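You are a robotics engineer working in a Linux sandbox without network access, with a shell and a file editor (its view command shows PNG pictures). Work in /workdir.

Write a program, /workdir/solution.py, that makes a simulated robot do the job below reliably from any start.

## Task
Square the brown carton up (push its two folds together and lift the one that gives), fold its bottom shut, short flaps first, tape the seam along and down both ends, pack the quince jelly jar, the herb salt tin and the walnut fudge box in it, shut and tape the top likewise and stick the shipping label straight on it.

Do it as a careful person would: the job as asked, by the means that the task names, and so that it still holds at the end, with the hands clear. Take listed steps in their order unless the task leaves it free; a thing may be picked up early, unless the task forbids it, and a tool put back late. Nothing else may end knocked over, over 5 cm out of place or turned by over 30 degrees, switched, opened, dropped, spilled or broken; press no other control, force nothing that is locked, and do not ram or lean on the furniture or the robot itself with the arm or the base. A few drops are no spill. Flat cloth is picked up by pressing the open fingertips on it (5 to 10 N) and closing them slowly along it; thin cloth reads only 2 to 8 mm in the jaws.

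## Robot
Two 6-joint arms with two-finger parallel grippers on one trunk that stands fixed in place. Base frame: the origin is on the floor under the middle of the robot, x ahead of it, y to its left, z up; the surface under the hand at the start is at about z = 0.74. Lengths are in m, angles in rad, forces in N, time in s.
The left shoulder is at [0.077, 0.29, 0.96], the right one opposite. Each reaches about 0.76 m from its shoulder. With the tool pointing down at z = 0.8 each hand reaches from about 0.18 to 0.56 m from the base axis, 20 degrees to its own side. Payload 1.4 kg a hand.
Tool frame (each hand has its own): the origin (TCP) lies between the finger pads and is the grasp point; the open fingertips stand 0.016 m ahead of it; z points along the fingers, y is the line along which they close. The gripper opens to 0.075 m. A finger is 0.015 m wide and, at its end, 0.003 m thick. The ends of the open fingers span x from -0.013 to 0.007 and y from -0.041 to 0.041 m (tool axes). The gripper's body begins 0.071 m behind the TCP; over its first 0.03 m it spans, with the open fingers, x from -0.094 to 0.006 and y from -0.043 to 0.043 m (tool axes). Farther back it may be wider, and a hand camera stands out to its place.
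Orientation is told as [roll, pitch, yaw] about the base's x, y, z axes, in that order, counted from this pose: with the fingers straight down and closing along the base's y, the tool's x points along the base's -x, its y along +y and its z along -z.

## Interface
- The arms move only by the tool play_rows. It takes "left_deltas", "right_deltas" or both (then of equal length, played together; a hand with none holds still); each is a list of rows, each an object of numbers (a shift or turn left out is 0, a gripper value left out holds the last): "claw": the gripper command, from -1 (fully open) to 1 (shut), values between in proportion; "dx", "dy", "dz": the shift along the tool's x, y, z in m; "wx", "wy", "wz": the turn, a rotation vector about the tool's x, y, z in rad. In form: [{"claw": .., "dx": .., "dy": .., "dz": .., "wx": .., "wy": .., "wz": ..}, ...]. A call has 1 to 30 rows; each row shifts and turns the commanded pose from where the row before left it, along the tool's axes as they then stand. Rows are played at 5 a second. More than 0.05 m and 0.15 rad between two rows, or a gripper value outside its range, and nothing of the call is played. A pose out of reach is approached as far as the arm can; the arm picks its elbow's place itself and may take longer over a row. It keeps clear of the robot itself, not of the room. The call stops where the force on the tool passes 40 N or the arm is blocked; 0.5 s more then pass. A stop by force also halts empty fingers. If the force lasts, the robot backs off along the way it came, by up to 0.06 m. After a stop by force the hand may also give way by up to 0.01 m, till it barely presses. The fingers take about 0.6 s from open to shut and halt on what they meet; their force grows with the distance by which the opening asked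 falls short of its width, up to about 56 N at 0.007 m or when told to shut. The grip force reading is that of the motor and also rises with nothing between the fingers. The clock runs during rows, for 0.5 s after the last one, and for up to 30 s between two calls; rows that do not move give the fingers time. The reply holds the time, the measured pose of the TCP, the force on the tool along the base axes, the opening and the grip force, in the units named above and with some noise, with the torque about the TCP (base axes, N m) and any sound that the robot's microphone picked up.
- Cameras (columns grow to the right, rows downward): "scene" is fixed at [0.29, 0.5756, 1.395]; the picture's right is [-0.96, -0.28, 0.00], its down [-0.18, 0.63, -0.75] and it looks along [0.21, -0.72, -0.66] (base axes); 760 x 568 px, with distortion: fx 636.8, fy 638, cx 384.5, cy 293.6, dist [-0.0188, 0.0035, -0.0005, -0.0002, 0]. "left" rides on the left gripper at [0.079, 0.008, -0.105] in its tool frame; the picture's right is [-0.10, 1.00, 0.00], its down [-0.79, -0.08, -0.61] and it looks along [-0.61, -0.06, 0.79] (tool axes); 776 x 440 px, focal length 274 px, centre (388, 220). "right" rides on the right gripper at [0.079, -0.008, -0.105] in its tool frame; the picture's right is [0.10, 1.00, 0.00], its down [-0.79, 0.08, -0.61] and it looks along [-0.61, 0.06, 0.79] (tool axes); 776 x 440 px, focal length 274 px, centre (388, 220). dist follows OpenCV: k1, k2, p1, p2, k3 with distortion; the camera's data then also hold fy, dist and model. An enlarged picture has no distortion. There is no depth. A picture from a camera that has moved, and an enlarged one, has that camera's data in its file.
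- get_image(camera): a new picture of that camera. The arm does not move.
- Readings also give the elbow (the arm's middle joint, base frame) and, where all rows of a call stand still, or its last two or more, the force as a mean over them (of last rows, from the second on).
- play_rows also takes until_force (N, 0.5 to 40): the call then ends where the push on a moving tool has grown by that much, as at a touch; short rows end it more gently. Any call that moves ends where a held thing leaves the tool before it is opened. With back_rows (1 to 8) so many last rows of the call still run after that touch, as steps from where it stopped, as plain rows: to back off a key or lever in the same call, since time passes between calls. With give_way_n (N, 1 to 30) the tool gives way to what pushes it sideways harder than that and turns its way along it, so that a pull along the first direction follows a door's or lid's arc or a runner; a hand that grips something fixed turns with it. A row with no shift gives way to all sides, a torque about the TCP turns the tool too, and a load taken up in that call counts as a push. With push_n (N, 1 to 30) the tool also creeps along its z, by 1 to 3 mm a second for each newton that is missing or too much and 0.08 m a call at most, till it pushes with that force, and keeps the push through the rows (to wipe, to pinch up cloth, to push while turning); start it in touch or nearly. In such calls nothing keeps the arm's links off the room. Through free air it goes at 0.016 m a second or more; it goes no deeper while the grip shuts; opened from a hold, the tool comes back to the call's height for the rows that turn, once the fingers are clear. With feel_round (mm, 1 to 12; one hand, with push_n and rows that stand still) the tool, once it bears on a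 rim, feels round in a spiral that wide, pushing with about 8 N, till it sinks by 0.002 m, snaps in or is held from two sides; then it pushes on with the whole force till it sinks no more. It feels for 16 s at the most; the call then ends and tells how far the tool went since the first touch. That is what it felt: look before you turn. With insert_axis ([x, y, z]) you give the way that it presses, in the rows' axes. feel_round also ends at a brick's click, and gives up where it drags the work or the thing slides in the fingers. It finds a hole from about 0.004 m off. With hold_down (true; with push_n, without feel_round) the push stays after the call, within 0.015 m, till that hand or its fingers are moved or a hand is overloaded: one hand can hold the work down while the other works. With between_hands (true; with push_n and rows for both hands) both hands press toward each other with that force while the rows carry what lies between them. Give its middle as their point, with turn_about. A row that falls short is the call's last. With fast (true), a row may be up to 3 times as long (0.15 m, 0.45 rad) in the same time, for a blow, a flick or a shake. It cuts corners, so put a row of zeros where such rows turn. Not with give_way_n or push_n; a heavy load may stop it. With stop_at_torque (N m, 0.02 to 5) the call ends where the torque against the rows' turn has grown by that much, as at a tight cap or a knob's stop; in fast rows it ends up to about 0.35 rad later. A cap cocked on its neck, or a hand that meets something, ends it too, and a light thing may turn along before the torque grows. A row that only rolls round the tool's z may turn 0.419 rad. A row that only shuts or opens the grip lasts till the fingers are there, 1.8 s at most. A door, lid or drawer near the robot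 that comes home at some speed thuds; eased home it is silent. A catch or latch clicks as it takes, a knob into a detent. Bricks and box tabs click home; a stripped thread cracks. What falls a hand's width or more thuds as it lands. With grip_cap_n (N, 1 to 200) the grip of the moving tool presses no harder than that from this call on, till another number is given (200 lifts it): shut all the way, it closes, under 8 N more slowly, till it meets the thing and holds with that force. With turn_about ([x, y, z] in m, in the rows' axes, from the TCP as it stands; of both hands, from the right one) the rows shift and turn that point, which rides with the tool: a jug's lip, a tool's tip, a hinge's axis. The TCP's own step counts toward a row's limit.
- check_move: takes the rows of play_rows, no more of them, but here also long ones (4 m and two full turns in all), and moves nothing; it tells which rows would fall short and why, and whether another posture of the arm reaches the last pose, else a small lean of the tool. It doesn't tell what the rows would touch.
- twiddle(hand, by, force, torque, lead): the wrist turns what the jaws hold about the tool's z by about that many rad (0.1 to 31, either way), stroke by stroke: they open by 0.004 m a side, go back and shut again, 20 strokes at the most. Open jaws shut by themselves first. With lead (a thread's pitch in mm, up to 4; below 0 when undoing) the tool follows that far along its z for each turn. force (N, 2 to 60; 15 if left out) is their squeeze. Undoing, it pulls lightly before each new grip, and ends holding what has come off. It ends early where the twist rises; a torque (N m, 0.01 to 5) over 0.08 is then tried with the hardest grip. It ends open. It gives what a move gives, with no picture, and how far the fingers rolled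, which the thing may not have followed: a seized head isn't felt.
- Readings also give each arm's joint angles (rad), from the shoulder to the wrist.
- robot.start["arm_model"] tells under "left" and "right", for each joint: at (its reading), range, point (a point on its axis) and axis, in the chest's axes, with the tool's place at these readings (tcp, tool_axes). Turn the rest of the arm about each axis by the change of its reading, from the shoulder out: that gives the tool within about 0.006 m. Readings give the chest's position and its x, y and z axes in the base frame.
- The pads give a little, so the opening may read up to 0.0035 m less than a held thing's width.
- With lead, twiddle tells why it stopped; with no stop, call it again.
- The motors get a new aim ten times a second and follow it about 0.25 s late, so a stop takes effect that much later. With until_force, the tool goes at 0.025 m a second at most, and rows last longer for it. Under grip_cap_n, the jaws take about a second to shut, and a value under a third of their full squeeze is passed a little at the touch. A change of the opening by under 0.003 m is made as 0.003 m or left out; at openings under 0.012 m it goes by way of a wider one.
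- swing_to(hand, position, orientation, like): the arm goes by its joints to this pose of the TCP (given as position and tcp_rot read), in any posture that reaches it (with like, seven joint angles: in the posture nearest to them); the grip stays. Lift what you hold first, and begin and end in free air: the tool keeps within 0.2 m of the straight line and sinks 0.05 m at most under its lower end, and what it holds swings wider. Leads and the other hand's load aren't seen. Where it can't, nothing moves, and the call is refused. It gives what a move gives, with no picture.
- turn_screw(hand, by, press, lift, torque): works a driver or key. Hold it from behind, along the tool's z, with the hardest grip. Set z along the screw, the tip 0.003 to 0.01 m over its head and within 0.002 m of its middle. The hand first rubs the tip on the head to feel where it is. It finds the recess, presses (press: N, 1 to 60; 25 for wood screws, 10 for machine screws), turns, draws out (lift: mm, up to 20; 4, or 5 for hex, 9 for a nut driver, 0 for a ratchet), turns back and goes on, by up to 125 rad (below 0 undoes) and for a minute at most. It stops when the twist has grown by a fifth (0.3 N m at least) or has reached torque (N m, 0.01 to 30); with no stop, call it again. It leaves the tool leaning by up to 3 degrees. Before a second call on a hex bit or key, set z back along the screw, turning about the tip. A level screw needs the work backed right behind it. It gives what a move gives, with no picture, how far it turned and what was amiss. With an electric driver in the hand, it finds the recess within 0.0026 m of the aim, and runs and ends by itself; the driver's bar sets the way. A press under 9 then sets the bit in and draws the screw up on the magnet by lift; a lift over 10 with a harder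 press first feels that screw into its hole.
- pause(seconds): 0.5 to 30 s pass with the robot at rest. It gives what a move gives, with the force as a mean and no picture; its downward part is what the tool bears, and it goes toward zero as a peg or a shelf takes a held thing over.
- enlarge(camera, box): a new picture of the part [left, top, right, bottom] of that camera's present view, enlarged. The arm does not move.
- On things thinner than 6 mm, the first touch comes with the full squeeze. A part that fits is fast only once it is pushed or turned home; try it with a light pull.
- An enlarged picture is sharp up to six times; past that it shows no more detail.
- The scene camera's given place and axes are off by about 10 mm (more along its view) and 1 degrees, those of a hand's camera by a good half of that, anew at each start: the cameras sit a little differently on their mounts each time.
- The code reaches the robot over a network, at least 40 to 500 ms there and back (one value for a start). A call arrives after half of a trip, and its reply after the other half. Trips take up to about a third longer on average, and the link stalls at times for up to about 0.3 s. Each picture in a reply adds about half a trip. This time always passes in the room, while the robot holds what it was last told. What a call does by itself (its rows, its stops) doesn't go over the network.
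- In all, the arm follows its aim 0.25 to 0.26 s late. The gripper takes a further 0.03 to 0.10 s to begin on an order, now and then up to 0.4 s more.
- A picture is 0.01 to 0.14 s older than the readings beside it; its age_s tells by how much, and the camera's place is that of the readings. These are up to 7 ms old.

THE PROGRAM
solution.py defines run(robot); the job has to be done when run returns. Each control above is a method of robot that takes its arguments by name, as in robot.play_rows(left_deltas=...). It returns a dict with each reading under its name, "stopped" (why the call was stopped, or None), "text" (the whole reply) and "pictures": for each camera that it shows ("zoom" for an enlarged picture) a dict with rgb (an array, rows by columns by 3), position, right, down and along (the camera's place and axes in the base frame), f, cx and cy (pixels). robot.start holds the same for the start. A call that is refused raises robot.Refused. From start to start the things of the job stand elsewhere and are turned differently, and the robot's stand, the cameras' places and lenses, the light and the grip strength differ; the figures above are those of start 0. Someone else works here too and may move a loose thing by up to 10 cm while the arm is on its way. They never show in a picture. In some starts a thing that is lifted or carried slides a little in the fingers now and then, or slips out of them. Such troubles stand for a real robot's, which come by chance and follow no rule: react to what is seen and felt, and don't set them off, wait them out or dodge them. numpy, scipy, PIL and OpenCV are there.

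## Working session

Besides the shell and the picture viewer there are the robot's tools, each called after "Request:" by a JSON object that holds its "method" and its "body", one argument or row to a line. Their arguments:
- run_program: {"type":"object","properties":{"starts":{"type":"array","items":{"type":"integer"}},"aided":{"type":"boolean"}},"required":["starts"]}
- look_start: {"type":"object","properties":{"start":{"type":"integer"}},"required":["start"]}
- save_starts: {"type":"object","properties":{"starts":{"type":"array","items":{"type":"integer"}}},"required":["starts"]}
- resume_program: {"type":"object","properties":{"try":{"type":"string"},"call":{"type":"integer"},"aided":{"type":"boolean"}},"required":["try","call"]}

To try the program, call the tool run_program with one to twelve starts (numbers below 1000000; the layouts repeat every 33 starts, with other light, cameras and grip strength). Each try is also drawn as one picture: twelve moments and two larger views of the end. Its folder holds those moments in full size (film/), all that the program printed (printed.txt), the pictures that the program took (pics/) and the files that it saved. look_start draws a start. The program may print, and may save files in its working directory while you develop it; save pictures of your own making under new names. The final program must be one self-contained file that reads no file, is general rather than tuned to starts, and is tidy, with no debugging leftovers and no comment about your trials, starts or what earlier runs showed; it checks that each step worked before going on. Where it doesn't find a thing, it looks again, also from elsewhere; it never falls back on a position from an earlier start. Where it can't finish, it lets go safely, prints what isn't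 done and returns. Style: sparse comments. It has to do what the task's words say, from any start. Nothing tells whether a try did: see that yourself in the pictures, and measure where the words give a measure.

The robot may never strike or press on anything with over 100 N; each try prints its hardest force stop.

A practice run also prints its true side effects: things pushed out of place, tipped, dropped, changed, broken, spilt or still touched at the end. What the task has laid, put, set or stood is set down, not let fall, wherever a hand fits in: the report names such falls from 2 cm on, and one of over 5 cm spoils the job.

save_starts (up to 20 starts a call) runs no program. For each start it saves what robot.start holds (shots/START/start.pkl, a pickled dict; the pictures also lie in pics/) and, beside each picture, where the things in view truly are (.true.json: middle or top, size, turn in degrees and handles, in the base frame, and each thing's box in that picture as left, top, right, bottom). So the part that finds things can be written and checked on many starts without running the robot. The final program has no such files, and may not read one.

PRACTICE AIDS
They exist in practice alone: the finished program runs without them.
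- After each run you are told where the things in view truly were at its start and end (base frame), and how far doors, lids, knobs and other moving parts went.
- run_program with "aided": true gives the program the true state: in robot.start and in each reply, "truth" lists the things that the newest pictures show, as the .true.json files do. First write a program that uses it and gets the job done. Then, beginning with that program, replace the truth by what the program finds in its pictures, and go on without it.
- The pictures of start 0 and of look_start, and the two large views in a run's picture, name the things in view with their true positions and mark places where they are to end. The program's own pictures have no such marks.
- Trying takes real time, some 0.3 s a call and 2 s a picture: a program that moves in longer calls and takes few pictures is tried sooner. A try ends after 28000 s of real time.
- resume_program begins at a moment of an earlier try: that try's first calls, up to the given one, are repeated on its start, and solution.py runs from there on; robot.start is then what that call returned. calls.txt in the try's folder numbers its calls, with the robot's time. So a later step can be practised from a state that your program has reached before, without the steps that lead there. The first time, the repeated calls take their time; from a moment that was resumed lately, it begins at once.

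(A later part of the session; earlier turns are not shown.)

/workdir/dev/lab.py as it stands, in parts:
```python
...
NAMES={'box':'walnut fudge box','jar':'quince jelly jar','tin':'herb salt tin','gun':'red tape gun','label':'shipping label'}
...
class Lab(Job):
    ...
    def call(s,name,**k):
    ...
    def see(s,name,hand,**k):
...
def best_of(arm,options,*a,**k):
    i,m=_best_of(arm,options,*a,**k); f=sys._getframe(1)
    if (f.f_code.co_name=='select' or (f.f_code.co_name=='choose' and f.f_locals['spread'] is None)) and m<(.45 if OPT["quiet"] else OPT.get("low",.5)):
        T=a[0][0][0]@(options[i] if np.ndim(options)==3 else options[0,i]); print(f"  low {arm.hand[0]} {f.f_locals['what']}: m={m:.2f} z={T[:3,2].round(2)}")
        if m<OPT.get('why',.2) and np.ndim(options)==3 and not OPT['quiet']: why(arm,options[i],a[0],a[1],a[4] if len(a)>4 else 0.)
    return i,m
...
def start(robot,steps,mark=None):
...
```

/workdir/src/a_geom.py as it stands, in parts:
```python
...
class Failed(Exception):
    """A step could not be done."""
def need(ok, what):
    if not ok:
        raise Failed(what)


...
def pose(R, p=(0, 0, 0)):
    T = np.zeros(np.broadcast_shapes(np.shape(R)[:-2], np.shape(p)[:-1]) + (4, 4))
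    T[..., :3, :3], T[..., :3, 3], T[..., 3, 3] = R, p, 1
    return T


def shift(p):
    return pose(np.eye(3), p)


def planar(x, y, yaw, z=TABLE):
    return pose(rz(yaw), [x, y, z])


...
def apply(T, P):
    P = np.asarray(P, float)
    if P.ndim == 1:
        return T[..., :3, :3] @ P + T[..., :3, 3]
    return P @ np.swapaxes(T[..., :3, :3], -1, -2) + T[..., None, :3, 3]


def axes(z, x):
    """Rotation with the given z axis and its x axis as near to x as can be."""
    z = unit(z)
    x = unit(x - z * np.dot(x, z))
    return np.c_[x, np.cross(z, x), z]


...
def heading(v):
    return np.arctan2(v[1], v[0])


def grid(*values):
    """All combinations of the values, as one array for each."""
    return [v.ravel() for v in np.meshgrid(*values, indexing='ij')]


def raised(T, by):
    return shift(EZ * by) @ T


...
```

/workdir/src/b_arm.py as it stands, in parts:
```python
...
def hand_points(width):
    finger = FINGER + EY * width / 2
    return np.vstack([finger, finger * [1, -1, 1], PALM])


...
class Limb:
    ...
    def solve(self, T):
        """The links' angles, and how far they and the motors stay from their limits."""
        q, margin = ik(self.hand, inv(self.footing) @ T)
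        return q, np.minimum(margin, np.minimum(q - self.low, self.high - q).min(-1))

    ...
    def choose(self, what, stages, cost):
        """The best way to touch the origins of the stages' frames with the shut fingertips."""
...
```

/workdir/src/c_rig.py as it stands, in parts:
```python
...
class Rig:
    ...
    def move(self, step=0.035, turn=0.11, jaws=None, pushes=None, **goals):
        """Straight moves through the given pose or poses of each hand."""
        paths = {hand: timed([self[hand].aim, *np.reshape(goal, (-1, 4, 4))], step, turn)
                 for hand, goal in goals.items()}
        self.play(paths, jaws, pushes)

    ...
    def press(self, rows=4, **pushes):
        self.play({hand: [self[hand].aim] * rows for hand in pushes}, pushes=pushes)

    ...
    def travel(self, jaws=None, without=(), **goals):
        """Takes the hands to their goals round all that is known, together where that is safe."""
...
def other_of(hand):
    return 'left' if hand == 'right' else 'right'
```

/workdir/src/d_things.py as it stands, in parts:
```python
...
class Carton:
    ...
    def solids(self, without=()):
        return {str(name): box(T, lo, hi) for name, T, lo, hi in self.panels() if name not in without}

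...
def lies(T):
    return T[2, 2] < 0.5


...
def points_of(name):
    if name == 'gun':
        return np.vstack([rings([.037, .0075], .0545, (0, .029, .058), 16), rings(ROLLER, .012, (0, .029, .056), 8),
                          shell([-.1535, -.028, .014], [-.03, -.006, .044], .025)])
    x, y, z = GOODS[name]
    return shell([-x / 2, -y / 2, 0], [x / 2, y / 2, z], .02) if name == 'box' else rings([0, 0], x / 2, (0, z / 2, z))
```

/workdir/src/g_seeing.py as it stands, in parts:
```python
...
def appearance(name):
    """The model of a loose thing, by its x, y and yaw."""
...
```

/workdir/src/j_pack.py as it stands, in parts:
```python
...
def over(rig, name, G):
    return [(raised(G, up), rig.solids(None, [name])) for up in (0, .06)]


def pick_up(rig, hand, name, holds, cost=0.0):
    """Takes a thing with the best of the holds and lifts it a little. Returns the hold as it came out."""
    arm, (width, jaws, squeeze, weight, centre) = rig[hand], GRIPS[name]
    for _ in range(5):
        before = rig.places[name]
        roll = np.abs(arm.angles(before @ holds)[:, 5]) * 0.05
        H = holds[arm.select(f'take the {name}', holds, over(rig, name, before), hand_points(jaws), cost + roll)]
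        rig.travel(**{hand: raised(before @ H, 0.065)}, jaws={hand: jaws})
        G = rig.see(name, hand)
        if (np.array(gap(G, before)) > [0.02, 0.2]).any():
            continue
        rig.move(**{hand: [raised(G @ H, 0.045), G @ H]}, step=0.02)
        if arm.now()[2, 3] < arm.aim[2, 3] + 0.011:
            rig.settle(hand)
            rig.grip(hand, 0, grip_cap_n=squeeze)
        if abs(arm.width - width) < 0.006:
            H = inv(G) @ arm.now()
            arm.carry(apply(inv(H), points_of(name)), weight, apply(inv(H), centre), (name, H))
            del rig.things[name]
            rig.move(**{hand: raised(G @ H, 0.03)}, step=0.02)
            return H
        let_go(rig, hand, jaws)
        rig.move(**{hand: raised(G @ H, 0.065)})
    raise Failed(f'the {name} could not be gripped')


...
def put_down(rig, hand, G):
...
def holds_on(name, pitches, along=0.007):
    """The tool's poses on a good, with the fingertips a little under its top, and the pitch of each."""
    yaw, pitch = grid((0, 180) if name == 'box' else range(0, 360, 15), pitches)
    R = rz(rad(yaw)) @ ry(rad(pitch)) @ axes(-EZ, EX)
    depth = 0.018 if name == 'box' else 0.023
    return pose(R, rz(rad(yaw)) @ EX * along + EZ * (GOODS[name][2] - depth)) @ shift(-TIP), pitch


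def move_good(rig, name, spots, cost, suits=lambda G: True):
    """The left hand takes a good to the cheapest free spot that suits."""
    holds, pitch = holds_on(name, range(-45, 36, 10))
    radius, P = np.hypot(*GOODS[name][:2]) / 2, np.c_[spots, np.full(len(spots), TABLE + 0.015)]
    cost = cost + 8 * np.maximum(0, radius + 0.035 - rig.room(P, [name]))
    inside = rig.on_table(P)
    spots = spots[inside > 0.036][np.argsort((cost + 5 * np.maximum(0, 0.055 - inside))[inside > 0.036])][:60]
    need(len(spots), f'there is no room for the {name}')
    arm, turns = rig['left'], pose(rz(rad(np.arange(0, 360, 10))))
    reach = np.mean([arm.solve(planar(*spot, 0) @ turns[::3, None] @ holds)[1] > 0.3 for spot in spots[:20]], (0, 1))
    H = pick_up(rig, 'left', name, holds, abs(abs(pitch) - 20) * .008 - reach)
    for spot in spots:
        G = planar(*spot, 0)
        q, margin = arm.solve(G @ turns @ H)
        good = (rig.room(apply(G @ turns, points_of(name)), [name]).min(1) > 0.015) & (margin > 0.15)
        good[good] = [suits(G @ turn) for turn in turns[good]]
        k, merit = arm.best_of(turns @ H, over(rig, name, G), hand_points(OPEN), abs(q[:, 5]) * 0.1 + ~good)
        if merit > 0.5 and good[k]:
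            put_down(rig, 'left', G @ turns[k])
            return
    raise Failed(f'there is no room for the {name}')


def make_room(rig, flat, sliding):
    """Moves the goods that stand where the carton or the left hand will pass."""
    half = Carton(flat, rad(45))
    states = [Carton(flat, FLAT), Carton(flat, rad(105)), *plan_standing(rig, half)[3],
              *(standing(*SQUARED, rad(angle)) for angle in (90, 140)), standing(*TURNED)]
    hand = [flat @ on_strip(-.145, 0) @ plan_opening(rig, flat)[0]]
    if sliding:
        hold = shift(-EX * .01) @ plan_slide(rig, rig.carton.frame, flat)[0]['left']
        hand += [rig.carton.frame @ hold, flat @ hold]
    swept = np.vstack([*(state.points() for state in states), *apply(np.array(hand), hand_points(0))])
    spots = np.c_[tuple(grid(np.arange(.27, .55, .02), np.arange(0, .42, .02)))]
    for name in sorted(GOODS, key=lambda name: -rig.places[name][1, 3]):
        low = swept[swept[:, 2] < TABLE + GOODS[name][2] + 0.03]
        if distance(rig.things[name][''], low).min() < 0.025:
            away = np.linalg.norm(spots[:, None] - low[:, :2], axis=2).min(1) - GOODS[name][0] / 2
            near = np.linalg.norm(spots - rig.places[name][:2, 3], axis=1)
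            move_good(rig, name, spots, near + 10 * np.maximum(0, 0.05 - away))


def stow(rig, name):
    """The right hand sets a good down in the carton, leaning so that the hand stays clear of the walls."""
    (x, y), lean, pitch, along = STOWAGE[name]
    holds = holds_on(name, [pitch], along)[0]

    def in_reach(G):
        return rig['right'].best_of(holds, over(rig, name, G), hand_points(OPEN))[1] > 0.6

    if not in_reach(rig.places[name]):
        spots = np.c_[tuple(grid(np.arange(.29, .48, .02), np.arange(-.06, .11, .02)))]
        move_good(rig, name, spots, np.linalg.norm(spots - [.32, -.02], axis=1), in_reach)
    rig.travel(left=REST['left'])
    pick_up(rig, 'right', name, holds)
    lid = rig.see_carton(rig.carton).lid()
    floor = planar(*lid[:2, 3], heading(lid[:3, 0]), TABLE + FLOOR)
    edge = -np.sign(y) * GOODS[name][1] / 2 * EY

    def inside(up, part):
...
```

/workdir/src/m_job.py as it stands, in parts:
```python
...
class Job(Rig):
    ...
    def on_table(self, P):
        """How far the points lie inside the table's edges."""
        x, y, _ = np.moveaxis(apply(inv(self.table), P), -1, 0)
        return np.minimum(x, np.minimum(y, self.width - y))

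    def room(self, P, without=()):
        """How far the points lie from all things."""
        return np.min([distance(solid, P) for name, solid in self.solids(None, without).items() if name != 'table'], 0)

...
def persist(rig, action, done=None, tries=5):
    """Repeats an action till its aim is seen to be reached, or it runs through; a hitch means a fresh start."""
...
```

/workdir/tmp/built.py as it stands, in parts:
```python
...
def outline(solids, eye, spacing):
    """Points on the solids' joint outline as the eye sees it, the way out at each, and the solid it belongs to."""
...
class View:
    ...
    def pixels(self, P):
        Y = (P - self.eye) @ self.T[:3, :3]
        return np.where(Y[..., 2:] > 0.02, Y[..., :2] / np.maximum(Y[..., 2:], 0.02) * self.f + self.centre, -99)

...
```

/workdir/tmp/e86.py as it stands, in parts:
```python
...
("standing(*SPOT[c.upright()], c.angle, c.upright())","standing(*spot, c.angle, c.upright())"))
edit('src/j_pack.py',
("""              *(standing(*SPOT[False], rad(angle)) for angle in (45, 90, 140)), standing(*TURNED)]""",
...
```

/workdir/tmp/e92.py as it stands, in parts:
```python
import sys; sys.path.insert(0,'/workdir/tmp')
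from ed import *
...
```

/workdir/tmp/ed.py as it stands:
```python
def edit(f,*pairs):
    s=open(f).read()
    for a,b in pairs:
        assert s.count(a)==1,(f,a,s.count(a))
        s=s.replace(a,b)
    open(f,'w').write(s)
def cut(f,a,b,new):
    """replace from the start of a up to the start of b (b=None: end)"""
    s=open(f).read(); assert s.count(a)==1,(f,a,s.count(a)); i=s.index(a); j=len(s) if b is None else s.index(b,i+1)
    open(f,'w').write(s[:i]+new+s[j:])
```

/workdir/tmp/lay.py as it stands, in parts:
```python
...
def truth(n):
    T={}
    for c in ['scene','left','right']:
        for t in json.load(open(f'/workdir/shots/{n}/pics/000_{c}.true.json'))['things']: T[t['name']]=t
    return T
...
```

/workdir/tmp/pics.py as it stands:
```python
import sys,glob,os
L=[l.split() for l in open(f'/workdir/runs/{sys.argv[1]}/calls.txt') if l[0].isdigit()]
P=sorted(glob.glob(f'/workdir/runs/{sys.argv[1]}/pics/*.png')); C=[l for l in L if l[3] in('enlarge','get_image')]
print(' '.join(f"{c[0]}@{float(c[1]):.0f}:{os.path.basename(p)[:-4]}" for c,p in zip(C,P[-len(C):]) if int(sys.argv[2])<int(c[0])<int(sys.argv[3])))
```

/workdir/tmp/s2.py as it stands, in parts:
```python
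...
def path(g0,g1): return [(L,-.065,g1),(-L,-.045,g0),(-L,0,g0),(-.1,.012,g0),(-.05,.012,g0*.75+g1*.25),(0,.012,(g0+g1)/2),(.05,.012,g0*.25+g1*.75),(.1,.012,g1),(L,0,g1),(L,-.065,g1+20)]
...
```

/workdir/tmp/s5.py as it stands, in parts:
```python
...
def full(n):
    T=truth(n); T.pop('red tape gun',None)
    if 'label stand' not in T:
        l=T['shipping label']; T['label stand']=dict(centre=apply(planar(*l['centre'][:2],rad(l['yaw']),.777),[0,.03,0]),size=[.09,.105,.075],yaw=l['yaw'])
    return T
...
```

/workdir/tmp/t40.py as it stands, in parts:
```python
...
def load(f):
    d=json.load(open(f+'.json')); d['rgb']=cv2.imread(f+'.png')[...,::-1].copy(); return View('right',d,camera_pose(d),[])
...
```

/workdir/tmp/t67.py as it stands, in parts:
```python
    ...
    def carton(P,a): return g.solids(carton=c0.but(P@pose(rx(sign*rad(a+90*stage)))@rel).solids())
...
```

```bash
cd /workdir; cat > tmp/e93.py <<'EOF'
import sys; sys.path.insert(0,'/workdir/tmp')
from ed import *
edit('src/j_pack.py',
("""        G = rig.see(name, hand)
        if (np.array""","""        G = rig.see(name, hand)
        need(lies(G) == lies(before), f'the {name} has tipped over')
        if (np.array"""))
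cut('src/j_pack.py','def move_good','def make_room','''def holds_across(name):
    """The tool's poses on a round good that lies, so slanted that it can be stood up, and the pitch of each."""
    yaw, pitch = grid((0, 180), (35, 45, 55))
    R = ry(-rad(pitch)) @ rz(rad(yaw)) @ axes(-EZ, EX)
    return pose(R, EZ * 0.032) @ shift([0, 0, .01] - TIP), pitch


def move_good(rig, name, spots, cost, suits=lambda G: True):
    """Takes a good to the cheapest free spot that suits, and stands it there."""
    hand = 'left' if rig.places[name][1, 3] > -0.12 else 'right'
    holds, pitch = holds_across(name) if lies(rig.places[name]) else holds_on(name, range(-45, 36, 10))
    radius, P = np.hypot(*GOODS[name][:2]) / 2, np.c_[spots, np.full(len(spots), TABLE + 0.015)]
    cost = cost + 8 * np.maximum(0, radius + 0.035 - rig.room(P, [name]))
    inside = rig.on_table(P)
    spots = spots[inside > 0.036][np.argsort((cost + 5 * np.maximum(0, 0.055 - inside))[inside > 0.036])][:60]
    need(len(spots), f'there is no room for the {name}')
    arm, turns = rig[hand], pose(rz(rad(np.arange(0, 360, 10))))
    reach = np.mean([arm.solve(planar(*spot, 0) @ turns[::3, None] @ holds)[1] > 0.3 for spot in spots[:20]], (0, 1))
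    rig.travel(**{other_of(hand): REST[other_of(hand)]})
    H = pick_up(rig, hand, name, holds, abs(abs(pitch) - 20) * .008 - reach)
    for spot in spots:
        G = planar(*spot, 0)
        q, margin = arm.solve(G @ turns @ H)
        good = (rig.room(apply(G @ turns, points_of(name)), [name]).min(1) > 0.015) & (margin > 0.15)
        good[good] = [suits(G @ turn) for turn in turns[good]]
        k, merit = arm.best_of(turns @ H, over(rig, name, G), hand_points(OPEN), abs(q[:, 5]) * 0.1 + ~good)
        if merit > 0.5 and good[k]:
            put_down(rig, hand, G @ turns[k])
            return
    raise Failed(f'there is no room for the {name}')


''')
edit('src/j_pack.py',
("""    if not in_reach(rig.places[name]):
""","""    if (np.abs(apply(inv(rig.carton.lid()), rig.places[name][:3, 3])[:2]) < [LONG / 2, SHORT / 2]).all():
        print(f'The {name} has slipped into the carton and is left as it lies.')
        del rig.places[name], rig.things[name]
        return
    if lies(rig.places[name]) or not in_reach(rig.places[name]):
"""))
EOF
python tmp/e93.py; cat > solution.py <<'EOF'
import sys; sys.path.insert(0,'/workdir/dev')
from lab import *
def topple(g,name):
    T=g.places[name]; h=GOODS[name][2]; best=None
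    for a in range(0,360,30):
        d=rz(rad(a))[:,0]; room=g.room(T[:3,3]+EZ*.02+np.outer([.05,.09,.13,-.05],d),[name]).min(); room=min(room,g.on_table(T[:3,3]+d*.12))
        if best is None or room>best[0]: best=room,d
    d=best[1]; F=lambda s: shift(T[:3,3]+EZ*(h-.006)+d*s)
    H=g['left'].choose('topple',[(F(-.045),g.solids('left')),(F(.03),g.solids('left',[name]))],lambda R:1+R[...,2,2])
    g.travel(left=F(-.045)@H,jaws={'left':0}); g.move(left=F(.035)@H,step=.035); g.move(left=raised(F(.035)@H,.08)); g.call('pause',seconds=2)
def test(g):
    for name in ('jar','tin'):
        try:
            topple(g,name); g.see(name,'left',closely=True); print(name,'lies',lies(g.places[name]),g.truth[NAMES[name]])
            spots=np.c_[tuple(grid(np.arange(.29,.48,.02),np.arange(-.06,.11,.02)))]
            persist(g,lambda g: move_good(g,name,spots,np.linalg.norm(spots-[.32,-.02],axis=1)))
        except Failed as e: print('FAILED',name,e)
def run(robot): start(robot,[0,test])
EOF
cat tmp/dry.sh; tmp/dry.sh "range(11)" 0 7 2>&1 | tail -12
```

```text
#!/bin/bash
# dry.sh "range(11)" [layouts...]
cd /workdir; export SKIP="low l square,low r fold,low l bend,gun[ 360 -660]30,low r take the gun"; SEED=${SEED:-1} timeout 560 python tmp/dall.py "$@" 2>&1 | cut -c1-220
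0 (22s,756s): off [ 2 -2] [0 3]; gun[ 360 -660]10; box[390   0]; jar[410 -20]; tin[410 -20]; CLOSE sweep 276 {'l:sheet ': 1}
7 (25s,771s): off [ 7 -3] [-1 -4]; gun[ 360 -660]20; jar[430  60]; CLOSE pin_flap 137 {'l:told slab': 1}; CLOSE square_up 302 {'arms': 3}; CLOSE follow 40 {'arms': 3}; box[310 -20]; jar[310 -20]; tin[310 -20]
```

Request:
{"method": "run_program", "body": {
  "starts": [120,121,122],
  "aided": true
}}

```text
start 120: the program crashed; ended at 136 s after 49 calls; force stops 0; side effects: none; picture: runs/093_start120/film.png
truly, at the start (base frame, m): brown carton middle [0.419, -0.021, 0.742], turned -63.0 degrees; quince jelly jar middle [0.451, 0.168, 0.777], turned -97.0 degrees; brown carton inside top [0.377, -0.043, 0.816], turned -63.0 degrees; herb salt tin middle [0.447, 0.286, 0.77], turned -112.0 degrees; walnut fudge box middle [0.327, 0.249, 0.758], turned -121.0 degrees; shipping label middle [0.565, 0.207, 0.815], turned -87.0 degrees; brown carton left bottom flap middle [0.328, -0.032, 0.748], turned to 0.0 degrees (shut 90.0, open 0.0); brown carton front bottom flap middle [0.339, -0.063, 0.742], turned to 0.0 degrees (shut 90.0, open 0.0); brown carton left wall middle [0.404, 0.008, 0.748], turned to 2.0 degrees (shut 90.0, open 0.0); brown carton back bottom flap middle [0.406, -0.191, 0.751], turned to 0.0 degrees (shut 90.0, open 0.0); brown carton left top flap middle [0.481, 0.047, 0.748], turned to 0.0 degrees (shut 90.0, open 0.0); label stand middle [0.594, 0.208, 0.777], turned -87.0 degrees; brown carton front top flap middle [0.499, 0.02, 0.742], turned to 0.0 degrees (shut 90.0, open 0.0); brown carton back wall middle [0.486, -0.15, 0.751], turned to 178.0 degrees (shut 90.0, open 0.0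); brown carton right bottom flap middle [0.424, -0.219, 0.744], turned to -0.0 degrees (shut 90.0, open 0.0); brown carton right wall middle [0.501, -0.179, 0.744], turned to 2.0 degrees (shut 90.0, open 0.0)
truly, at the end (base frame, m): brown carton middle [0.419, -0.021, 0.742], turned -63.0 degrees; quince jelly jar middle [0.373, 0.143, 0.767], turned -75.0 degrees; herb salt tin middle [0.489, 0.224, 0.77], turned -113.0 degrees; walnut fudge box middle [0.327, 0.249, 0.758], turned -121.0 degrees; shipping label middle [0.565, 0.207, 0.815], turned -87.0 degrees; brown carton left top flap middle [0.481, 0.047, 0.748], turned to 0.0 degrees (shut 90.0, open 0.0); brown carton left wall middle [0.404, 0.008, 0.748], turned to 2.0 degrees (shut 90.0, open 0.0); brown carton front top flap middle [0.499, 0.02, 0.742], turned to 0.0 degrees (shut 90.0, open 0.0); label stand middle [0.594, 0.208, 0.777], turned -87.0 degrees; brown carton left bottom flap middle [0.328, -0.032, 0.748], turned to 0.0 degrees (shut 90.0, open 0.0); brown carton front bottom flap middle [0.339, -0.063, 0.742], turned to 0.0 degrees (shut 90.0, open 0.0); brown carton back top flap middle [0.566, -0.108, 0.751], turned to 0.0 degrees (shut 90.0, open 0.0); brown carton back wall middle [0.486, -0.15, 0.751], turned to 178.0 degrees (shut 90.0, open 0.0); brown carton right top flap middle [0.577, -0.139, 0.744], turned to -0.0 degrees (shut 90.0, open 0.0); red tape gun middle [0.456, -0.345, 0.769], turned 10.0 degrees; brown carton back bottom flap middle [0.406, -0.191, 0.751], turned to 0.0 degrees (shut 90.0, open 0.0)
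truly, parts that move: brown carton left bottom flap turns from 90 (shut) to 0 (open) degrees: 0 at the start, 0 to 0 on the way, 0 at the end; brown carton front bottom flap turns from 90 (shut) to 0 (open) degrees: 0 at the start, 0 to 0 on the way, 0 at the end; brown carton left wall turns from 90 (shut) to 0 (open) degrees: 2 at the start, 2 to 2 on the way, 2 at the end; brown carton back bottom flap turns from 90 (shut) to 0 (open) degrees: 0 at the start, 0 to 0 on the way, 0 at the end; brown carton left top flap turns from 90 (shut) to 0 (open) degrees: 0 at the start, 0 to 0 on the way, 0 at the end; brown carton front top flap turns from 90 (shut) to 0 (open) degrees: 0 at the start, 0 to 0 on the way, 0 at the end; brown carton back wall turns from 90 (shut) to 0 (open) degrees: 178 at the start, 178 to 178 on the way, 178 at the end; brown carton right bottom flap turns from 90 (shut) to 0 (open) degrees: -0 at the start, -0 to -0 on the way, -0 at the end
Traceback (most recent call last):
  File "solution.py", line 18, in run
    def run(robot): start(robot,[0,test])
                    ~~~~~^^^^^^^^^^^^^^^^
  File "/workdir/dev/lab.py", line 179, in start
    if callable(k): k(g)
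                    ~^^^
  File "solution.py", line 14, in test
    topple(g,name); g.see(name,'left',closely=True); print(name,'lies',lies(g.places[name]),g.truth[NAMES[name]])
                    ~~~~~^^^^^^^^^^^^^^^^^^^^^^^^^^
  File "/workdir/dev/lab.py", line 114, in see
    try: G=Job.see(s,name,hand,**k)
           ~~~~~~~^^^^^^^^^^^^^^^^^
  File "/workdir/src/m_job.py", line 76, in see
    look = 'lying ' * lies(self.places[name]) + name
           ~~~~~~~~~^~~~~~~~~~~~~~~~~~~~~~~~~
TypeError: can't multiply sequence by non-int of type 'numpy.bool'

start 121: the program crashed; ended at 127 s after 49 calls; force stops 0; side effects: none; picture: runs/093_start121/film.png
truly, at the start (base frame, m): brown carton middle [0.478, -0.128, 0.742], turned -61.0 degrees; quince jelly jar middle [0.492, 0.051, 0.777], turned -103.0 degrees; brown carton inside top [0.436, -0.151, 0.816], turned -61.0 degrees; herb salt tin middle [0.483, 0.14, 0.77], turned -105.0 degrees; walnut fudge box middle [0.384, 0.078, 0.758], turned 113.0 degrees; shipping label middle [0.612, 0.091, 0.815], turned -119.0 degrees; brown carton left bottom flap middle [0.386, -0.141, 0.748], turned to 0.0 degrees (shut 90.0, open 0.0); brown carton front bottom flap middle [0.399, -0.171, 0.742], turned to 0.0 degrees (shut 90.0, open 0.0); brown carton left wall middle [0.462, -0.1, 0.748], turned to 2.0 degrees (shut 90.0, open 0.0); brown carton back bottom flap middle [0.468, -0.299, 0.751], turned to 0.0 degrees (shut 90.0, open 0.0); brown carton right bottom flap middle [0.487, -0.326, 0.744], turned to -0.0 degrees (shut 90.0, open 0.0); brown carton back wall middle [0.547, -0.256, 0.751], turned to 178.0 degrees (shut 90.0, open 0.0); brown carton right wall middle [0.563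, -0.285, 0.744], turned to 2.0 degrees (shut 90.0, open 0.0); brown carton left top flap middle [0.538, -0.059, 0.748], turned to 0.0 degrees (shut 90.0, open 0.0); brown carton front top flap middle [0.557, -0.085, 0.742], turned to 0.0 degrees (shut 90.0, open 0.0); brown carton back top flap middle [0.626, -0.213, 0.751], turned to 0.0 degrees (shut 90.0, open 0.0)
truly, at the end (base frame, m): brown carton middle [0.478, -0.128, 0.742], turned -61.0 degrees; quince jelly jar middle [0.525, 0.091, 0.777], turned -110.0 degrees; brown carton inside top [0.436, -0.151, 0.816], turned -61.0 degrees; herb salt tin middle [0.483, 0.14, 0.77], turned -105.0 degrees; walnut fudge box middle [0.384, 0.078, 0.758], turned 113.0 degrees; shipping label middle [0.612, 0.091, 0.815], turned -119.0 degrees; label stand middle [0.637, 0.077, 0.777], turned -119.0 degrees; brown carton left top flap middle [0.538, -0.059, 0.748], turned to 0.0 degrees (shut 90.0, open 0.0); brown carton front top flap middle [0.557, -0.085, 0.742], turned to 0.0 degrees (shut 90.0, open 0.0); brown carton left wall middle [0.462, -0.1, 0.748], turned to 2.0 degrees (shut 90.0, open 0.0); brown carton left bottom flap middle [0.386, -0.141, 0.748], turned to 0.0 degrees (shut 90.0, open 0.0); brown carton front bottom flap middle [0.399, -0.171, 0.742], turned to 0.0 degrees (shut 90.0, open 0.0); brown carton back top flap middle [0.626, -0.213, 0.751], turned to 0.0 degrees (shut 90.0, open 0.0); brown carton back wall middle [0.547, -0.256, 0.751], turned to 178.0 degrees (shut 90.0, open 0.0); brown carton right top flap middle [0.638, -0.243, 0.744], turned to -0.0 degrees (shut 90.0, open 0.0); brown carton right wall middle [0.563, -0.285, 0.744], turned to 2.0 degrees (shut 90.0, open 0.0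)
truly, parts that move: brown carton left bottom flap turns from 90 (shut) to 0 (open) degrees: 0 at the start, 0 to 0 on the way, 0 at the end; brown carton front bottom flap turns from 90 (shut) to 0 (open) degrees: 0 at the start, 0 to 0 on the way, 0 at the end; brown carton left wall turns from 90 (shut) to 0 (open) degrees: 2 at the start, 2 to 2 on the way, 2 at the end; brown carton back bottom flap turns from 90 (shut) to 0 (open) degrees: 0 at the start, 0 to 0 on the way, 0 at the end; brown carton right bottom flap turns from 90 (shut) to 0 (open) degrees: -0 at the start, -0 to -0 on the way, -0 at the end; brown carton back wall turns from 90 (shut) to 0 (open) degrees: 178 at the start, 178 to 178 on the way, 178 at the end; brown carton right wall turns from 90 (shut) to 0 (open) degrees: 2 at the start, 2 to 2 on the way, 2 at the end; brown carton left top flap turns from 90 (shut) to 0 (open) degrees: 0 at the start, 0 to 0 on the way, 0 at the end
Traceback (most recent call last):
  File "solution.py", line 18, in run
    def run(robot): start(robot,[0,test])
                    ~~~~~^^^^^^^^^^^^^^^^
  File "/workdir/dev/lab.py", line 179, in start
    if callable(k): k(g)
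                    ~^^^
  File "solution.py", line 14, in test
    topple(g,name); g.see(name,'left',closely=True); print(name,'lies',lies(g.places[name]),g.truth[NAMES[name]])
                    ~~~~~^^^^^^^^^^^^^^^^^^^^^^^^^^
  File "/workdir/dev/lab.py", line 114, in see
    try: G=Job.see(s,name,hand,**k)
           ~~~~~~~^^^^^^^^^^^^^^^^^
  File "/workdir/src/m_job.py", line 76, in see
    look = 'lying ' * lies(self.places[name]) + name
           ~~~~~~~~~^~~~~~~~~~~~~~~~~~~~~~~~~
TypeError: can't multiply sequence by non-int of type 'numpy.bool'

start 122: the program crashed; ended at 123 s after 49 calls; force stops 0; side effects: none; picture: runs/093_start122/film.png
truly, at the start (base frame, m): brown carton middle [0.543, -0.111, 0.742], turned -108.0 degrees; quince jelly jar middle [0.519, 0.063, 0.777], turned -106.0 degrees; brown carton inside top [0.498, -0.096, 0.816], turned -108.0 degrees; herb salt tin middle [0.54, 0.164, 0.77], turned -62.0 degrees; walnut fudge box middle [0.432, 0.134, 0.758], turned -95.0 degrees; shipping label middle [0.681, 0.127, 0.815], turned -122.0 degrees; brown carton back bottom flap middle [0.413, -0.22, 0.751], turned to 0.0 degrees (shut 90.0, open 0.0); brown carton right bottom flap middle [0.406, -0.253, 0.744], turned to -0.0 degrees (shut 90.0, open 0.0); brown carton front bottom flap middle [0.458, -0.083, 0.742], turned to 0.0 degrees (shut 90.0, open 0.0); brown carton left bottom flap middle [0.471, -0.053, 0.748], turned to 0.0 degrees (shut 90.0, open 0.0); brown carton back wall middle [0.498, -0.248, 0.751], turned to 178.0 degrees (shut 90.0, open 0.0); brown carton left wall middle [0.553, -0.08, 0.748], turned to 2.0 degrees (shut 90.0, open 0.0); brown carton back top flap middle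 [0.584, -0.276, 0.751], turned to 0.0 degrees (shut 90.0, open 0.0); brown carton front top flap middle [0.629, -0.139, 0.742], turned to 0.0 degrees (shut 90.0, open 0.0); brown carton left top flap middle [0.635, -0.106, 0.748], turned to 0.0 degrees (shut 90.0, open 0.0)
truly, at the end (base frame, m): brown carton middle [0.543, -0.111, 0.742], turned -108.0 degrees; quince jelly jar middle [0.574, 0.036, 0.777], turned -96.0 degrees; brown carton inside top [0.498, -0.096, 0.816], turned -108.0 degrees; herb salt tin middle [0.54, 0.164, 0.77], turned -62.0 degrees; walnut fudge box middle [0.432, 0.134, 0.758], turned -95.0 degrees; shipping label middle [0.681, 0.127, 0.815], turned -122.0 degrees; brown carton left bottom flap middle [0.471, -0.053, 0.748], turned to 0.0 degrees (shut 90.0, open 0.0); brown carton left wall middle [0.553, -0.08, 0.748], turned to 2.0 degrees (shut 90.0, open 0.0); brown carton front bottom flap middle [0.458, -0.083, 0.742], turned to 0.0 degrees (shut 90.0, open 0.0); label stand middle [0.706, 0.111, 0.777], turned -122.0 degrees; brown carton left top flap middle [0.635, -0.106, 0.748], turned to 0.0 degrees (shut 90.0, open 0.0); brown carton front top flap middle [0.629, -0.139, 0.742], turned to 0.0 degrees (shut 90.0, open 0.0); brown carton back bottom flap middle [0.413, -0.22, 0.751], turned to 0.0 degrees (shut 90.0, open 0.0); brown carton back wall middle [0.498, -0.248, 0.751], turned to 178.0 degrees (shut 90.0, open 0.0); brown carton back top flap middle [0.584, -0.276, 0.751], turned to 0.0 degrees (shut 90.0, open 0.0); brown carton right wall middle [0.488, -0.28, 0.744], turned to 2.0 degrees (shut 90.0, open 0.0)
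truly, parts that move: brown carton back bottom flap turns from 90 (shut) to 0 (open) degrees: 0 at the start, 0 to 0 on the way, 0 at the end; brown carton right bottom flap turns from 90 (shut) to 0 (open) degrees: -0 at the start, -0 to -0 on the way, -0 at the end; brown carton front bottom flap turns from 90 (shut) to 0 (open) degrees: 0 at the start, 0 to 0 on the way, 0 at the end; brown carton left bottom flap turns from 90 (shut) to 0 (open) degrees: 0 at the start, 0 to 0 on the way, 0 at the end; brown carton back wall turns from 90 (shut) to 0 (open) degrees: 178 at the start, 178 to 178 on the way, 178 at the end; brown carton left wall turns from 90 (shut) to 0 (open) degrees: 2 at the start, 2 to 2 on the way, 2 at the end; brown carton back top flap turns from 90 (shut) to 0 (open) degrees: 0 at the start, 0 to 0 on the way, 0 at the end; brown carton front top flap turns from 90 (shut) to 0 (open) degrees: 0 at the start, 0 to 0 on the way, 0 at the end
Traceback (most recent call last):
  File "solution.py", line 18, in run
    def run(robot): start(robot,[0,test])
                    ~~~~~^^^^^^^^^^^^^^^^
  File "/workdir/dev/lab.py", line 179, in start
    if callable(k): k(g)
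                    ~^^^
  File "solution.py", line 14, in test
    topple(g,name); g.see(name,'left',closely=True); print(name,'lies',lies(g.places[name]),g.truth[NAMES[name]])
                    ~~~~~^^^^^^^^^^^^^^^^^^^^^^^^^^
  File "/workdir/dev/lab.py", line 114, in see
    try: G=Job.see(s,name,hand,**k)
           ~~~~~~~^^^^^^^^^^^^^^^^^
  File "/workdir/src/m_job.py", line 76, in see
    look = 'lying ' * lies(self.places[name]) + name
           ~~~~~~~~~^~~~~~~~~~~~~~~~~~~~~~~~~
TypeError: can't multiply sequence by non-int of type 'numpy.bool'
```

```bash
cd /workdir; for d in runs/093_*; do echo == $d; cut -c1-230 $d/log.txt | tail -n +4; done
```

```text
== runs/093_start120
== runs/093_start121
== runs/093_start122
```

```bash
cd /workdir; python - <<'EOF'
import sys; sys.path.insert(0,'/workdir/tmp')
from ed import *
edit('src/m_job.py',("look = 'lying ' * lies(self.places[name]) + name","look = 'lying ' + name if lies(self.places[name]) else name"))
edit('solution.py',("g.move(left=F(.035)@H,step=.035)","g.move(left=F(.012)@H,step=.01); g.move(left=raised(F(.012)@H,.03)); g.see(name,'left',closely=True); T=g.places[name]\n    if lies(T): return\n    g.travel(left=raised(F(-.018)@H,.03)); g.move(left=raised(F(-.018)@H,.006),step=.01,pushes={'left':-3*EZ}); g.move(left=raised(F(.04)@H,.0),step=.02); g.press(left=0*EZ)"))
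EOF
```

```text
(no output)
```

Request:
{"method": "run_program", "body": {
  "starts": [120,126],
  "aided": true
}}

```text
start 120: the program ran to its end; ended at 403 s after 208 calls; force stops 0; side effects: none; picture: runs/094_start120/film.png
truly, at the start (base frame, m): brown carton middle [0.419, -0.021, 0.742], turned -63.0 degrees; quince jelly jar middle [0.451, 0.168, 0.777], turned -97.0 degrees; brown carton inside top [0.377, -0.043, 0.816], turned -63.0 degrees; herb salt tin middle [0.447, 0.286, 0.77], turned -112.0 degrees; walnut fudge box middle [0.327, 0.249, 0.758], turned -121.0 degrees; shipping label middle [0.565, 0.207, 0.815], turned -87.0 degrees; brown carton left bottom flap middle [0.328, -0.032, 0.748], turned to 0.0 degrees (shut 90.0, open 0.0); brown carton front bottom flap middle [0.339, -0.063, 0.742], turned to 0.0 degrees (shut 90.0, open 0.0); brown carton left wall middle [0.404, 0.008, 0.748], turned to 2.0 degrees (shut 90.0, open 0.0); brown carton back bottom flap middle [0.406, -0.191, 0.751], turned to 0.0 degrees (shut 90.0, open 0.0); brown carton left top flap middle [0.481, 0.047, 0.748], turned to 0.0 degrees (shut 90.0, open 0.0); label stand middle [0.594, 0.208, 0.777], turned -87.0 degrees; brown carton front top flap middle [0.499, 0.02, 0.742], turned to 0.0 degrees (shut 90.0, open 0.0); brown carton back wall middle [0.486, -0.15, 0.751], turned to 178.0 degrees (shut 90.0, open 0.0); brown carton right bottom flap middle [0.424, -0.219, 0.744], turned to -0.0 degrees (shut 90.0, open 0.0); brown carton right wall middle [0.501, -0.179, 0.744], turned to 2.0 degrees (shut 90.0, open 0.0)
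truly, at the end (base frame, m): brown carton middle [0.419, -0.021, 0.742], turned -63.0 degrees; quince jelly jar middle [0.311, 0.099, 0.777], turned -147.0 degrees; brown carton inside top [0.377, -0.043, 0.816], turned -63.0 degrees; herb salt tin middle [0.451, 0.379, 0.77], turned -111.0 degrees; shipping label middle [0.565, 0.207, 0.815], turned -87.0 degrees; brown carton back bottom flap middle [0.406, -0.191, 0.751], turned to 0.0 degrees (shut 90.0, open 0.0); brown carton right bottom flap middle [0.424, -0.219, 0.744], turned to -0.0 degrees (shut 90.0, open 0.0); red tape gun middle [0.456, -0.345, 0.769], turned 10.0 degrees; brown carton front bottom flap middle [0.339, -0.063, 0.742], turned to 0.0 degrees (shut 90.0, open 0.0); brown carton left bottom flap middle [0.328, -0.032, 0.748], turned to 0.0 degrees (shut 90.0, open 0.0); brown carton back wall middle [0.486, -0.15, 0.751], turned to 178.0 degrees (shut 90.0, open 0.0); brown carton right wall middle [0.501, -0.179, 0.744], turned to 2.0 degrees (shut 90.0, open 0.0)
truly, parts that move: brown carton left bottom flap turns from 90 (shut) to 0 (open) degrees: 0 at the start, 0 to 0 on the way, 0 at the end; brown carton front bottom flap turns from 90 (shut) to 0 (open) degrees: 0 at the start, 0 to 0 on the way, 0 at the end; brown carton left wall turns from 90 (shut) to 0 (open) degrees: 2 at the start, 2 to 2 on the way, 2 at the end; brown carton back bottom flap turns from 90 (shut) to 0 (open) degrees: 0 at the start, 0 to 0 on the way, 0 at the end; brown carton left top flap turns from 90 (shut) to 0 (open) degrees: 0 at the start, 0 to 0 on the way, 0 at the end; brown carton front top flap turns from 90 (shut) to 0 (open) degrees: 0 at the start, 0 to 0 on the way, 0 at the end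; brown carton back wall turns from 90 (shut) to 0 (open) degrees: 178 at the start, 178 to 178 on the way, 178 at the end; brown carton right bottom flap turns from 90 (shut) to 0 (open) degrees: -0 at the start, -0 to -0 on the way, -0 at the end

start 126: the program ran to its end; ended at 164 s after 85 calls; force stops 0; side effects: none; picture: runs/094_start126/film.png
truly, at the start (base frame, m): brown carton middle [0.495, -0.017, 0.742], turned -90.0 degrees; quince jelly jar middle [0.496, 0.16, 0.777], turned -90.0 degrees; brown carton inside top [0.448, -0.017, 0.816], turned -90.0 degrees; herb salt tin middle [0.496, 0.26, 0.77], turned -90.0 degrees; walnut fudge box middle [0.399, 0.229, 0.758], turned -113.0 degrees; shipping label middle [0.609, 0.2, 0.815], turned -90.0 degrees; brown carton front bottom flap middle [0.405, -0.017, 0.742], turned to 0.0 degrees (shut 90.0, open 0.0); brown carton left bottom flap middle [0.409, 0.015, 0.748], turned to 0.0 degrees (shut 90.0, open 0.0); brown carton back bottom flap middle [0.405, -0.162, 0.751], turned to 0.0 degrees (shut 90.0, open 0.0); brown carton left wall middle [0.496, 0.015, 0.748], turned to 2.0 degrees (shut 90.0, open 0.0); brown carton back wall middle [0.495, -0.162, 0.751], turned to 178.0 degrees (shut 90.0, open 0.0); brown carton left top flap middle [0.582, 0.015, 0.748], turned to 0.0 degrees (shut 90.0, open 0.0); brown carton front top flap middle [0.586, -0.017, 0.742], turned to 0.0 degrees (shut 90.0, open 0.0); brown carton back top flap middle [0.586, -0.162, 0.751], turned to 0.0 degrees (shut 90.0, open 0.0)
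truly, at the end (base frame, m): brown carton middle [0.495, -0.017, 0.742], turned -90.0 degrees; quince jelly jar middle [0.532, 0.21, 0.777], turned -78.0 degrees; brown carton inside top [0.448, -0.017, 0.816], turned -90.0 degrees; herb salt tin middle [0.331, 0.101, 0.77], turned -133.0 degrees; walnut fudge box middle [0.399, 0.229, 0.758], turned -113.0 degrees; shipping label middle [0.609, 0.2, 0.815], turned -90.0 degrees; brown carton left bottom flap middle [0.409, 0.015, 0.748], turned to 0.0 degrees (shut 90.0, open 0.0); brown carton front bottom flap middle [0.405, -0.017, 0.742], turned to 0.0 degrees (shut 90.0, open 0.0); brown carton left wall middle [0.496, 0.015, 0.748], turned to 2.0 degrees (shut 90.0, open 0.0); brown carton left top flap middle [0.582, 0.015, 0.748], turned to 0.0 degrees (shut 90.0, open 0.0); brown carton back bottom flap middle [0.405, -0.162, 0.751], turned to 0.0 degrees (shut 90.0, open 0.0); brown carton front top flap middle [0.586, -0.017, 0.742], turned to 0.0 degrees (shut 90.0, open 0.0); brown carton right bottom flap middle [0.409, -0.195, 0.744], turned to -0.0 degrees (shut 90.0, open 0.0); brown carton back wall middle [0.495, -0.162, 0.751], turned to 178.0 degrees (shut 90.0, open 0.0); label stand middle [0.639, 0.2, 0.777], turned -90.0 degrees; brown carton back top flap middle [0.586, -0.162, 0.751], turned to 0.0 degrees (shut 90.0, open 0.0)
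truly, parts that move: brown carton front bottom flap turns from 90 (shut) to 0 (open) degrees: 0 at the start, 0 to 0 on the way, 0 at the end; brown carton left bottom flap turns from 90 (shut) to 0 (open) degrees: 0 at the start, 0 to 0 on the way, 0 at the end; brown carton back bottom flap turns from 90 (shut) to 0 (open) degrees: 0 at the start, 0 to 0 on the way, 0 at the end; brown carton left wall turns from 90 (shut) to 0 (open) degrees: 2 at the start, 2 to 2 on the way, 2 at the end; brown carton back wall turns from 90 (shut) to 0 (open) degrees: 178 at the start, 178 to 178 on the way, 178 at the end; brown carton left top flap turns from 90 (shut) to 0 (open) degrees: 0 at the start, 0 to 0 on the way, 0 at the end; brown carton front top flap turns from 90 (shut) to 0 (open) degrees: 0 at the start, 0 to 0 on the way, 0 at the end; brown carton back top flap turns from 90 (shut) to 0 (open) degrees: 0 at the start, 0 to 0 on the way, 0 at the end
```

```bash
cd /workdir; for d in runs/094_*; do echo == $d; cut -c1-230 $d/log.txt | tail -n +4; done
```

```text
== runs/094_start120
[51 132s] topple jar at [461 172] moved [12  4] err [ 0.5 -0.7] -0.0 tilt 0 1
[60 148s] test jar at [467 181] moved [6 9] err [ 1.5 -0.4] 0.0 tilt 0 1
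jar lies False {'name': 'quince jelly jar', 'centre': [0.469, 0.182, 0.777], 'size': [0.054, 0.054, 0.075], 'yaw': -97.0, 'tilt': 0, 'foot_top_z': [0.74, 0.815]}
[63 155s] pick_up jar at [466 182] moved [-1  0] err [ 0.3 -0.3] 0.0 tilt 0 1
[73 172s] put_down jar at [354  68] moved [ 44 -32] err [ 46.3 -28.8] 0.0 tilt 0 2
[80 187s] topple tin at [448 323] moved [ 5 37] err [ 1.3 -0.2] 0.0 tilt 0 2
[90 205s] test tin at [456 371] moved [ 8 48] err [ 1.5 -0.6] -0.0 tilt 0 2
tin lies False {'name': 'herb salt tin', 'centre': [0.46, 0.372, 0.77], 'size': [0.052, 0.052, 0.06], 'yaw': -110.0, 'tilt': 0, 'foot_top_z': [0.74, 0.8]}
[93 211s] pick_up tin at [453 372] moved [-2  1] err [-1.   0.4] -0.0 tilt 0 1
[96 219s] HITCH there is no room for the tin
[97 219s] (HITCH there is no room for the tin) [452 -86 746] yaw=-62 up=-0.00 wall=2.0  l:[-333  208   63] e=[ 0 -1  0] r:[ 123 -263  341] e=[-3  0  7]
Starting afresh, since there is no room for the tin.
[109 240s] put_down tin at [451 370] moved [-2 -2] err [-1.8  0.5] -0.0 tilt 0 1
[113 244s] persist [452 -86 746] yaw=-62 up=0.00 wall=2.0  | err=[-0.9  0.5 -0.2] rot=[-0.1 -0.  -0.3] wall+0.0  slr:0.55/1.0 
[116 250s] pick_up tin at [452 371] moved [0 0] err [-1.4  0.9] -0.0 tilt 0 1
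[119 257s] HITCH there is no room for the tin
[120 257s] (HITCH there is no room for the tin) [452 -86 746] yaw=-62 up=-0.00 wall=2.0  l:[-334  210   67] e=[-1  0  0] r:[ 128 -262  334] e=[1 0 0]
Starting afresh, since there is no room for the tin.
[132 278s] put_down tin at [450 373] moved [-2  3] err [-1.3 -0.4] -0.0 tilt 0 1
[136 282s] persist [452 -86 746] yaw=-62 up=0.00 wall=2.0  | err=[-0.9  0.4 -0.2] rot=[-0.1 -0.  -0.2] wall+0.0  slr:0.59/1.0 
[139 288s] pick_up tin at [450 374] moved [0 1] err [-0.9  0.4] -0.0 tilt 0 1
[142 295s] HITCH there is no room for the tin
[143 295s] (HITCH there is no room for the tin) [452 -86 746] yaw=-62 up=-0.00 wall=2.0  l:[-339  210   65] e=[-1  1  0] r:[ 128 -262  333] e=[ 1  0 -1]
Starting afresh, since there is no room for the tin.
[155 316s] put_down tin at [448 377] moved [-2  3] err [-1.1 -0.3] -0.0 tilt 0 1
[159 320s] persist [452 -86 746] yaw=-62 up=0.00 wall=2.0  | err=[-0.7 -0.4 -0.2] rot=[-0.1 -0.  -0.4] wall+0.0  slr:0.55/1.0 
[162 326s] pick_up tin at [448 378] moved [0 1] err [-0.7  0.7] -0.0 tilt 0 1
[166 335s] HITCH there is no room for the tin
[167 335s] (HITCH there is no room for the tin) [452 -86 746] yaw=-62 up=-0.00 wall=2.0  l:[-341  210   65] e=[0 1 0] r:[ 129 -264  333] e=[ 2 -1 -1]
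Starting afresh, since there is no room for the tin.
[179 356s] put_down tin at [445 379] moved [-3  1] err [-1.2 -0.3] 0.0 tilt 0 1
[183 360s] persist [452 -86 746] yaw=-62 up=0.00 wall=2.0  | err=[-0.8 -0.1 -0.2] rot=[-0.1 -0.  -0.3] wall+0.0  slr:0.58/1.0 
[186 366s] pick_up tin at [445 380] moved [0 1] err [-0.8  0.5] 0.0 tilt 0 1
[191 376s] HITCH there is no room for the tin
[192 376s] (HITCH there is no room for the tin) [452 -86 746] yaw=-62 up=-0.00 wall=2.0  l:[-344  205   64] e=[ 0 -1  0] r:[ 129 -263  333] e=[ 2  0 -1]
Starting afresh, since there is no room for the tin.
[204 397s] put_down tin at [444 379] moved [-1 -1] err [-1.   0.2] 0.0 tilt 0 1
[208 401s] persist [452 -86 746] yaw=-62 up=0.00 wall=2.0  | err=[-0.8  0.1 -0.2] rot=[-0.1 -0.  -0.3] wall+0.0  slr:0.59/1.0 
FAILED tin there is no room for the tin
== runs/094_start126
[52 107s] topple jar at [513 183] moved [18 25] err [0.6 0.6] 0.0 tilt 0 2
FAILED jar the left hand cannot reach
[63 127s] topple tin at [520 294] moved [25 35] err [0.4 3.1] -0.0 tilt 0 2
[73 142s] test tin at [551 333] moved [32 39] err [-1.2  2.9] -0.0 tilt 0 2
tin lies False {'name': 'herb salt tin', 'centre': [0.553, 0.333, 0.77], 'size': [0.052, 0.052, 0.06], 'yaw': -94.0, 'tilt': 0, 'foot_top_z': [0.74, 0.8]}
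[76 147s] pick_up tin at [550 333] moved [-1  0] err [-2.7  2.7] -0.0 tilt 0 1
[85 164s] put_down tin at [329 101] moved [-1  1] err [0.3 0.9] -0.0 tilt 0 1
```

```bash
cd /workdir; python tmp/t56.py runs/094_start120/see_073.pkl; python tmp/pics.py 094_start120 70 74; cat > tmp/showsee.py <<'EOF'
import sys,os,glob,re; sys.path.insert(0,'/workdir/dev')
from lab import *
import __main__, lab
__main__.__dict__.update({k:v for k,v in lab.__dict__.items() if not k.startswith('__')})
ims=[]
for f in sys.argv[1:]:
    views,name,before,true=pickle.load(open(f,'rb'))
    for v in views[:2]:
        im=np.ascontiguousarray(v.rgb[...,::-1]).copy(); im[~v.free]//=2
        look='lying '+name if lies(before) else name; T=before@inv(LYING.get(look,np.eye(4)))
        for S,_ in appearance(look)(np.r_[T[:2,3],heading(T[:3,0])]):
            for p in v.pixels(outline(S,v.eye,.004)[0]): cv2.circle(im,tuple(int(round(a)) for a in p),1,(255,0,255),-1)
        ims.append(cv2.copyMakeBorder(im,0,570-im.shape[0],0,780-im.shape[1],0))
if len(ims)%2: ims.append(0*ims[0])
cv2.imwrite('/workdir/tmp/m.png',np.vstack([np.hstack(ims[i:i+2]) for i in range(0,len(ims),2)]))
EOF
python tmp/showsee.py runs/094_start120/see_073.pkl
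```

```text
runs/094_start120/see_073.pkl jar ['left', 'scene'] (array([308,  97]), np.float64(-146.0))
    jar [286 114] 0.0 0.42 [np.float64(0.42), np.float64(0.0)] 0.1s
    lying jar [323  89] 146.0 0.59 [np.float64(0.55), np.float64(0.0)] 0.3s
72@173:091_left 73@173:092_zoom
```

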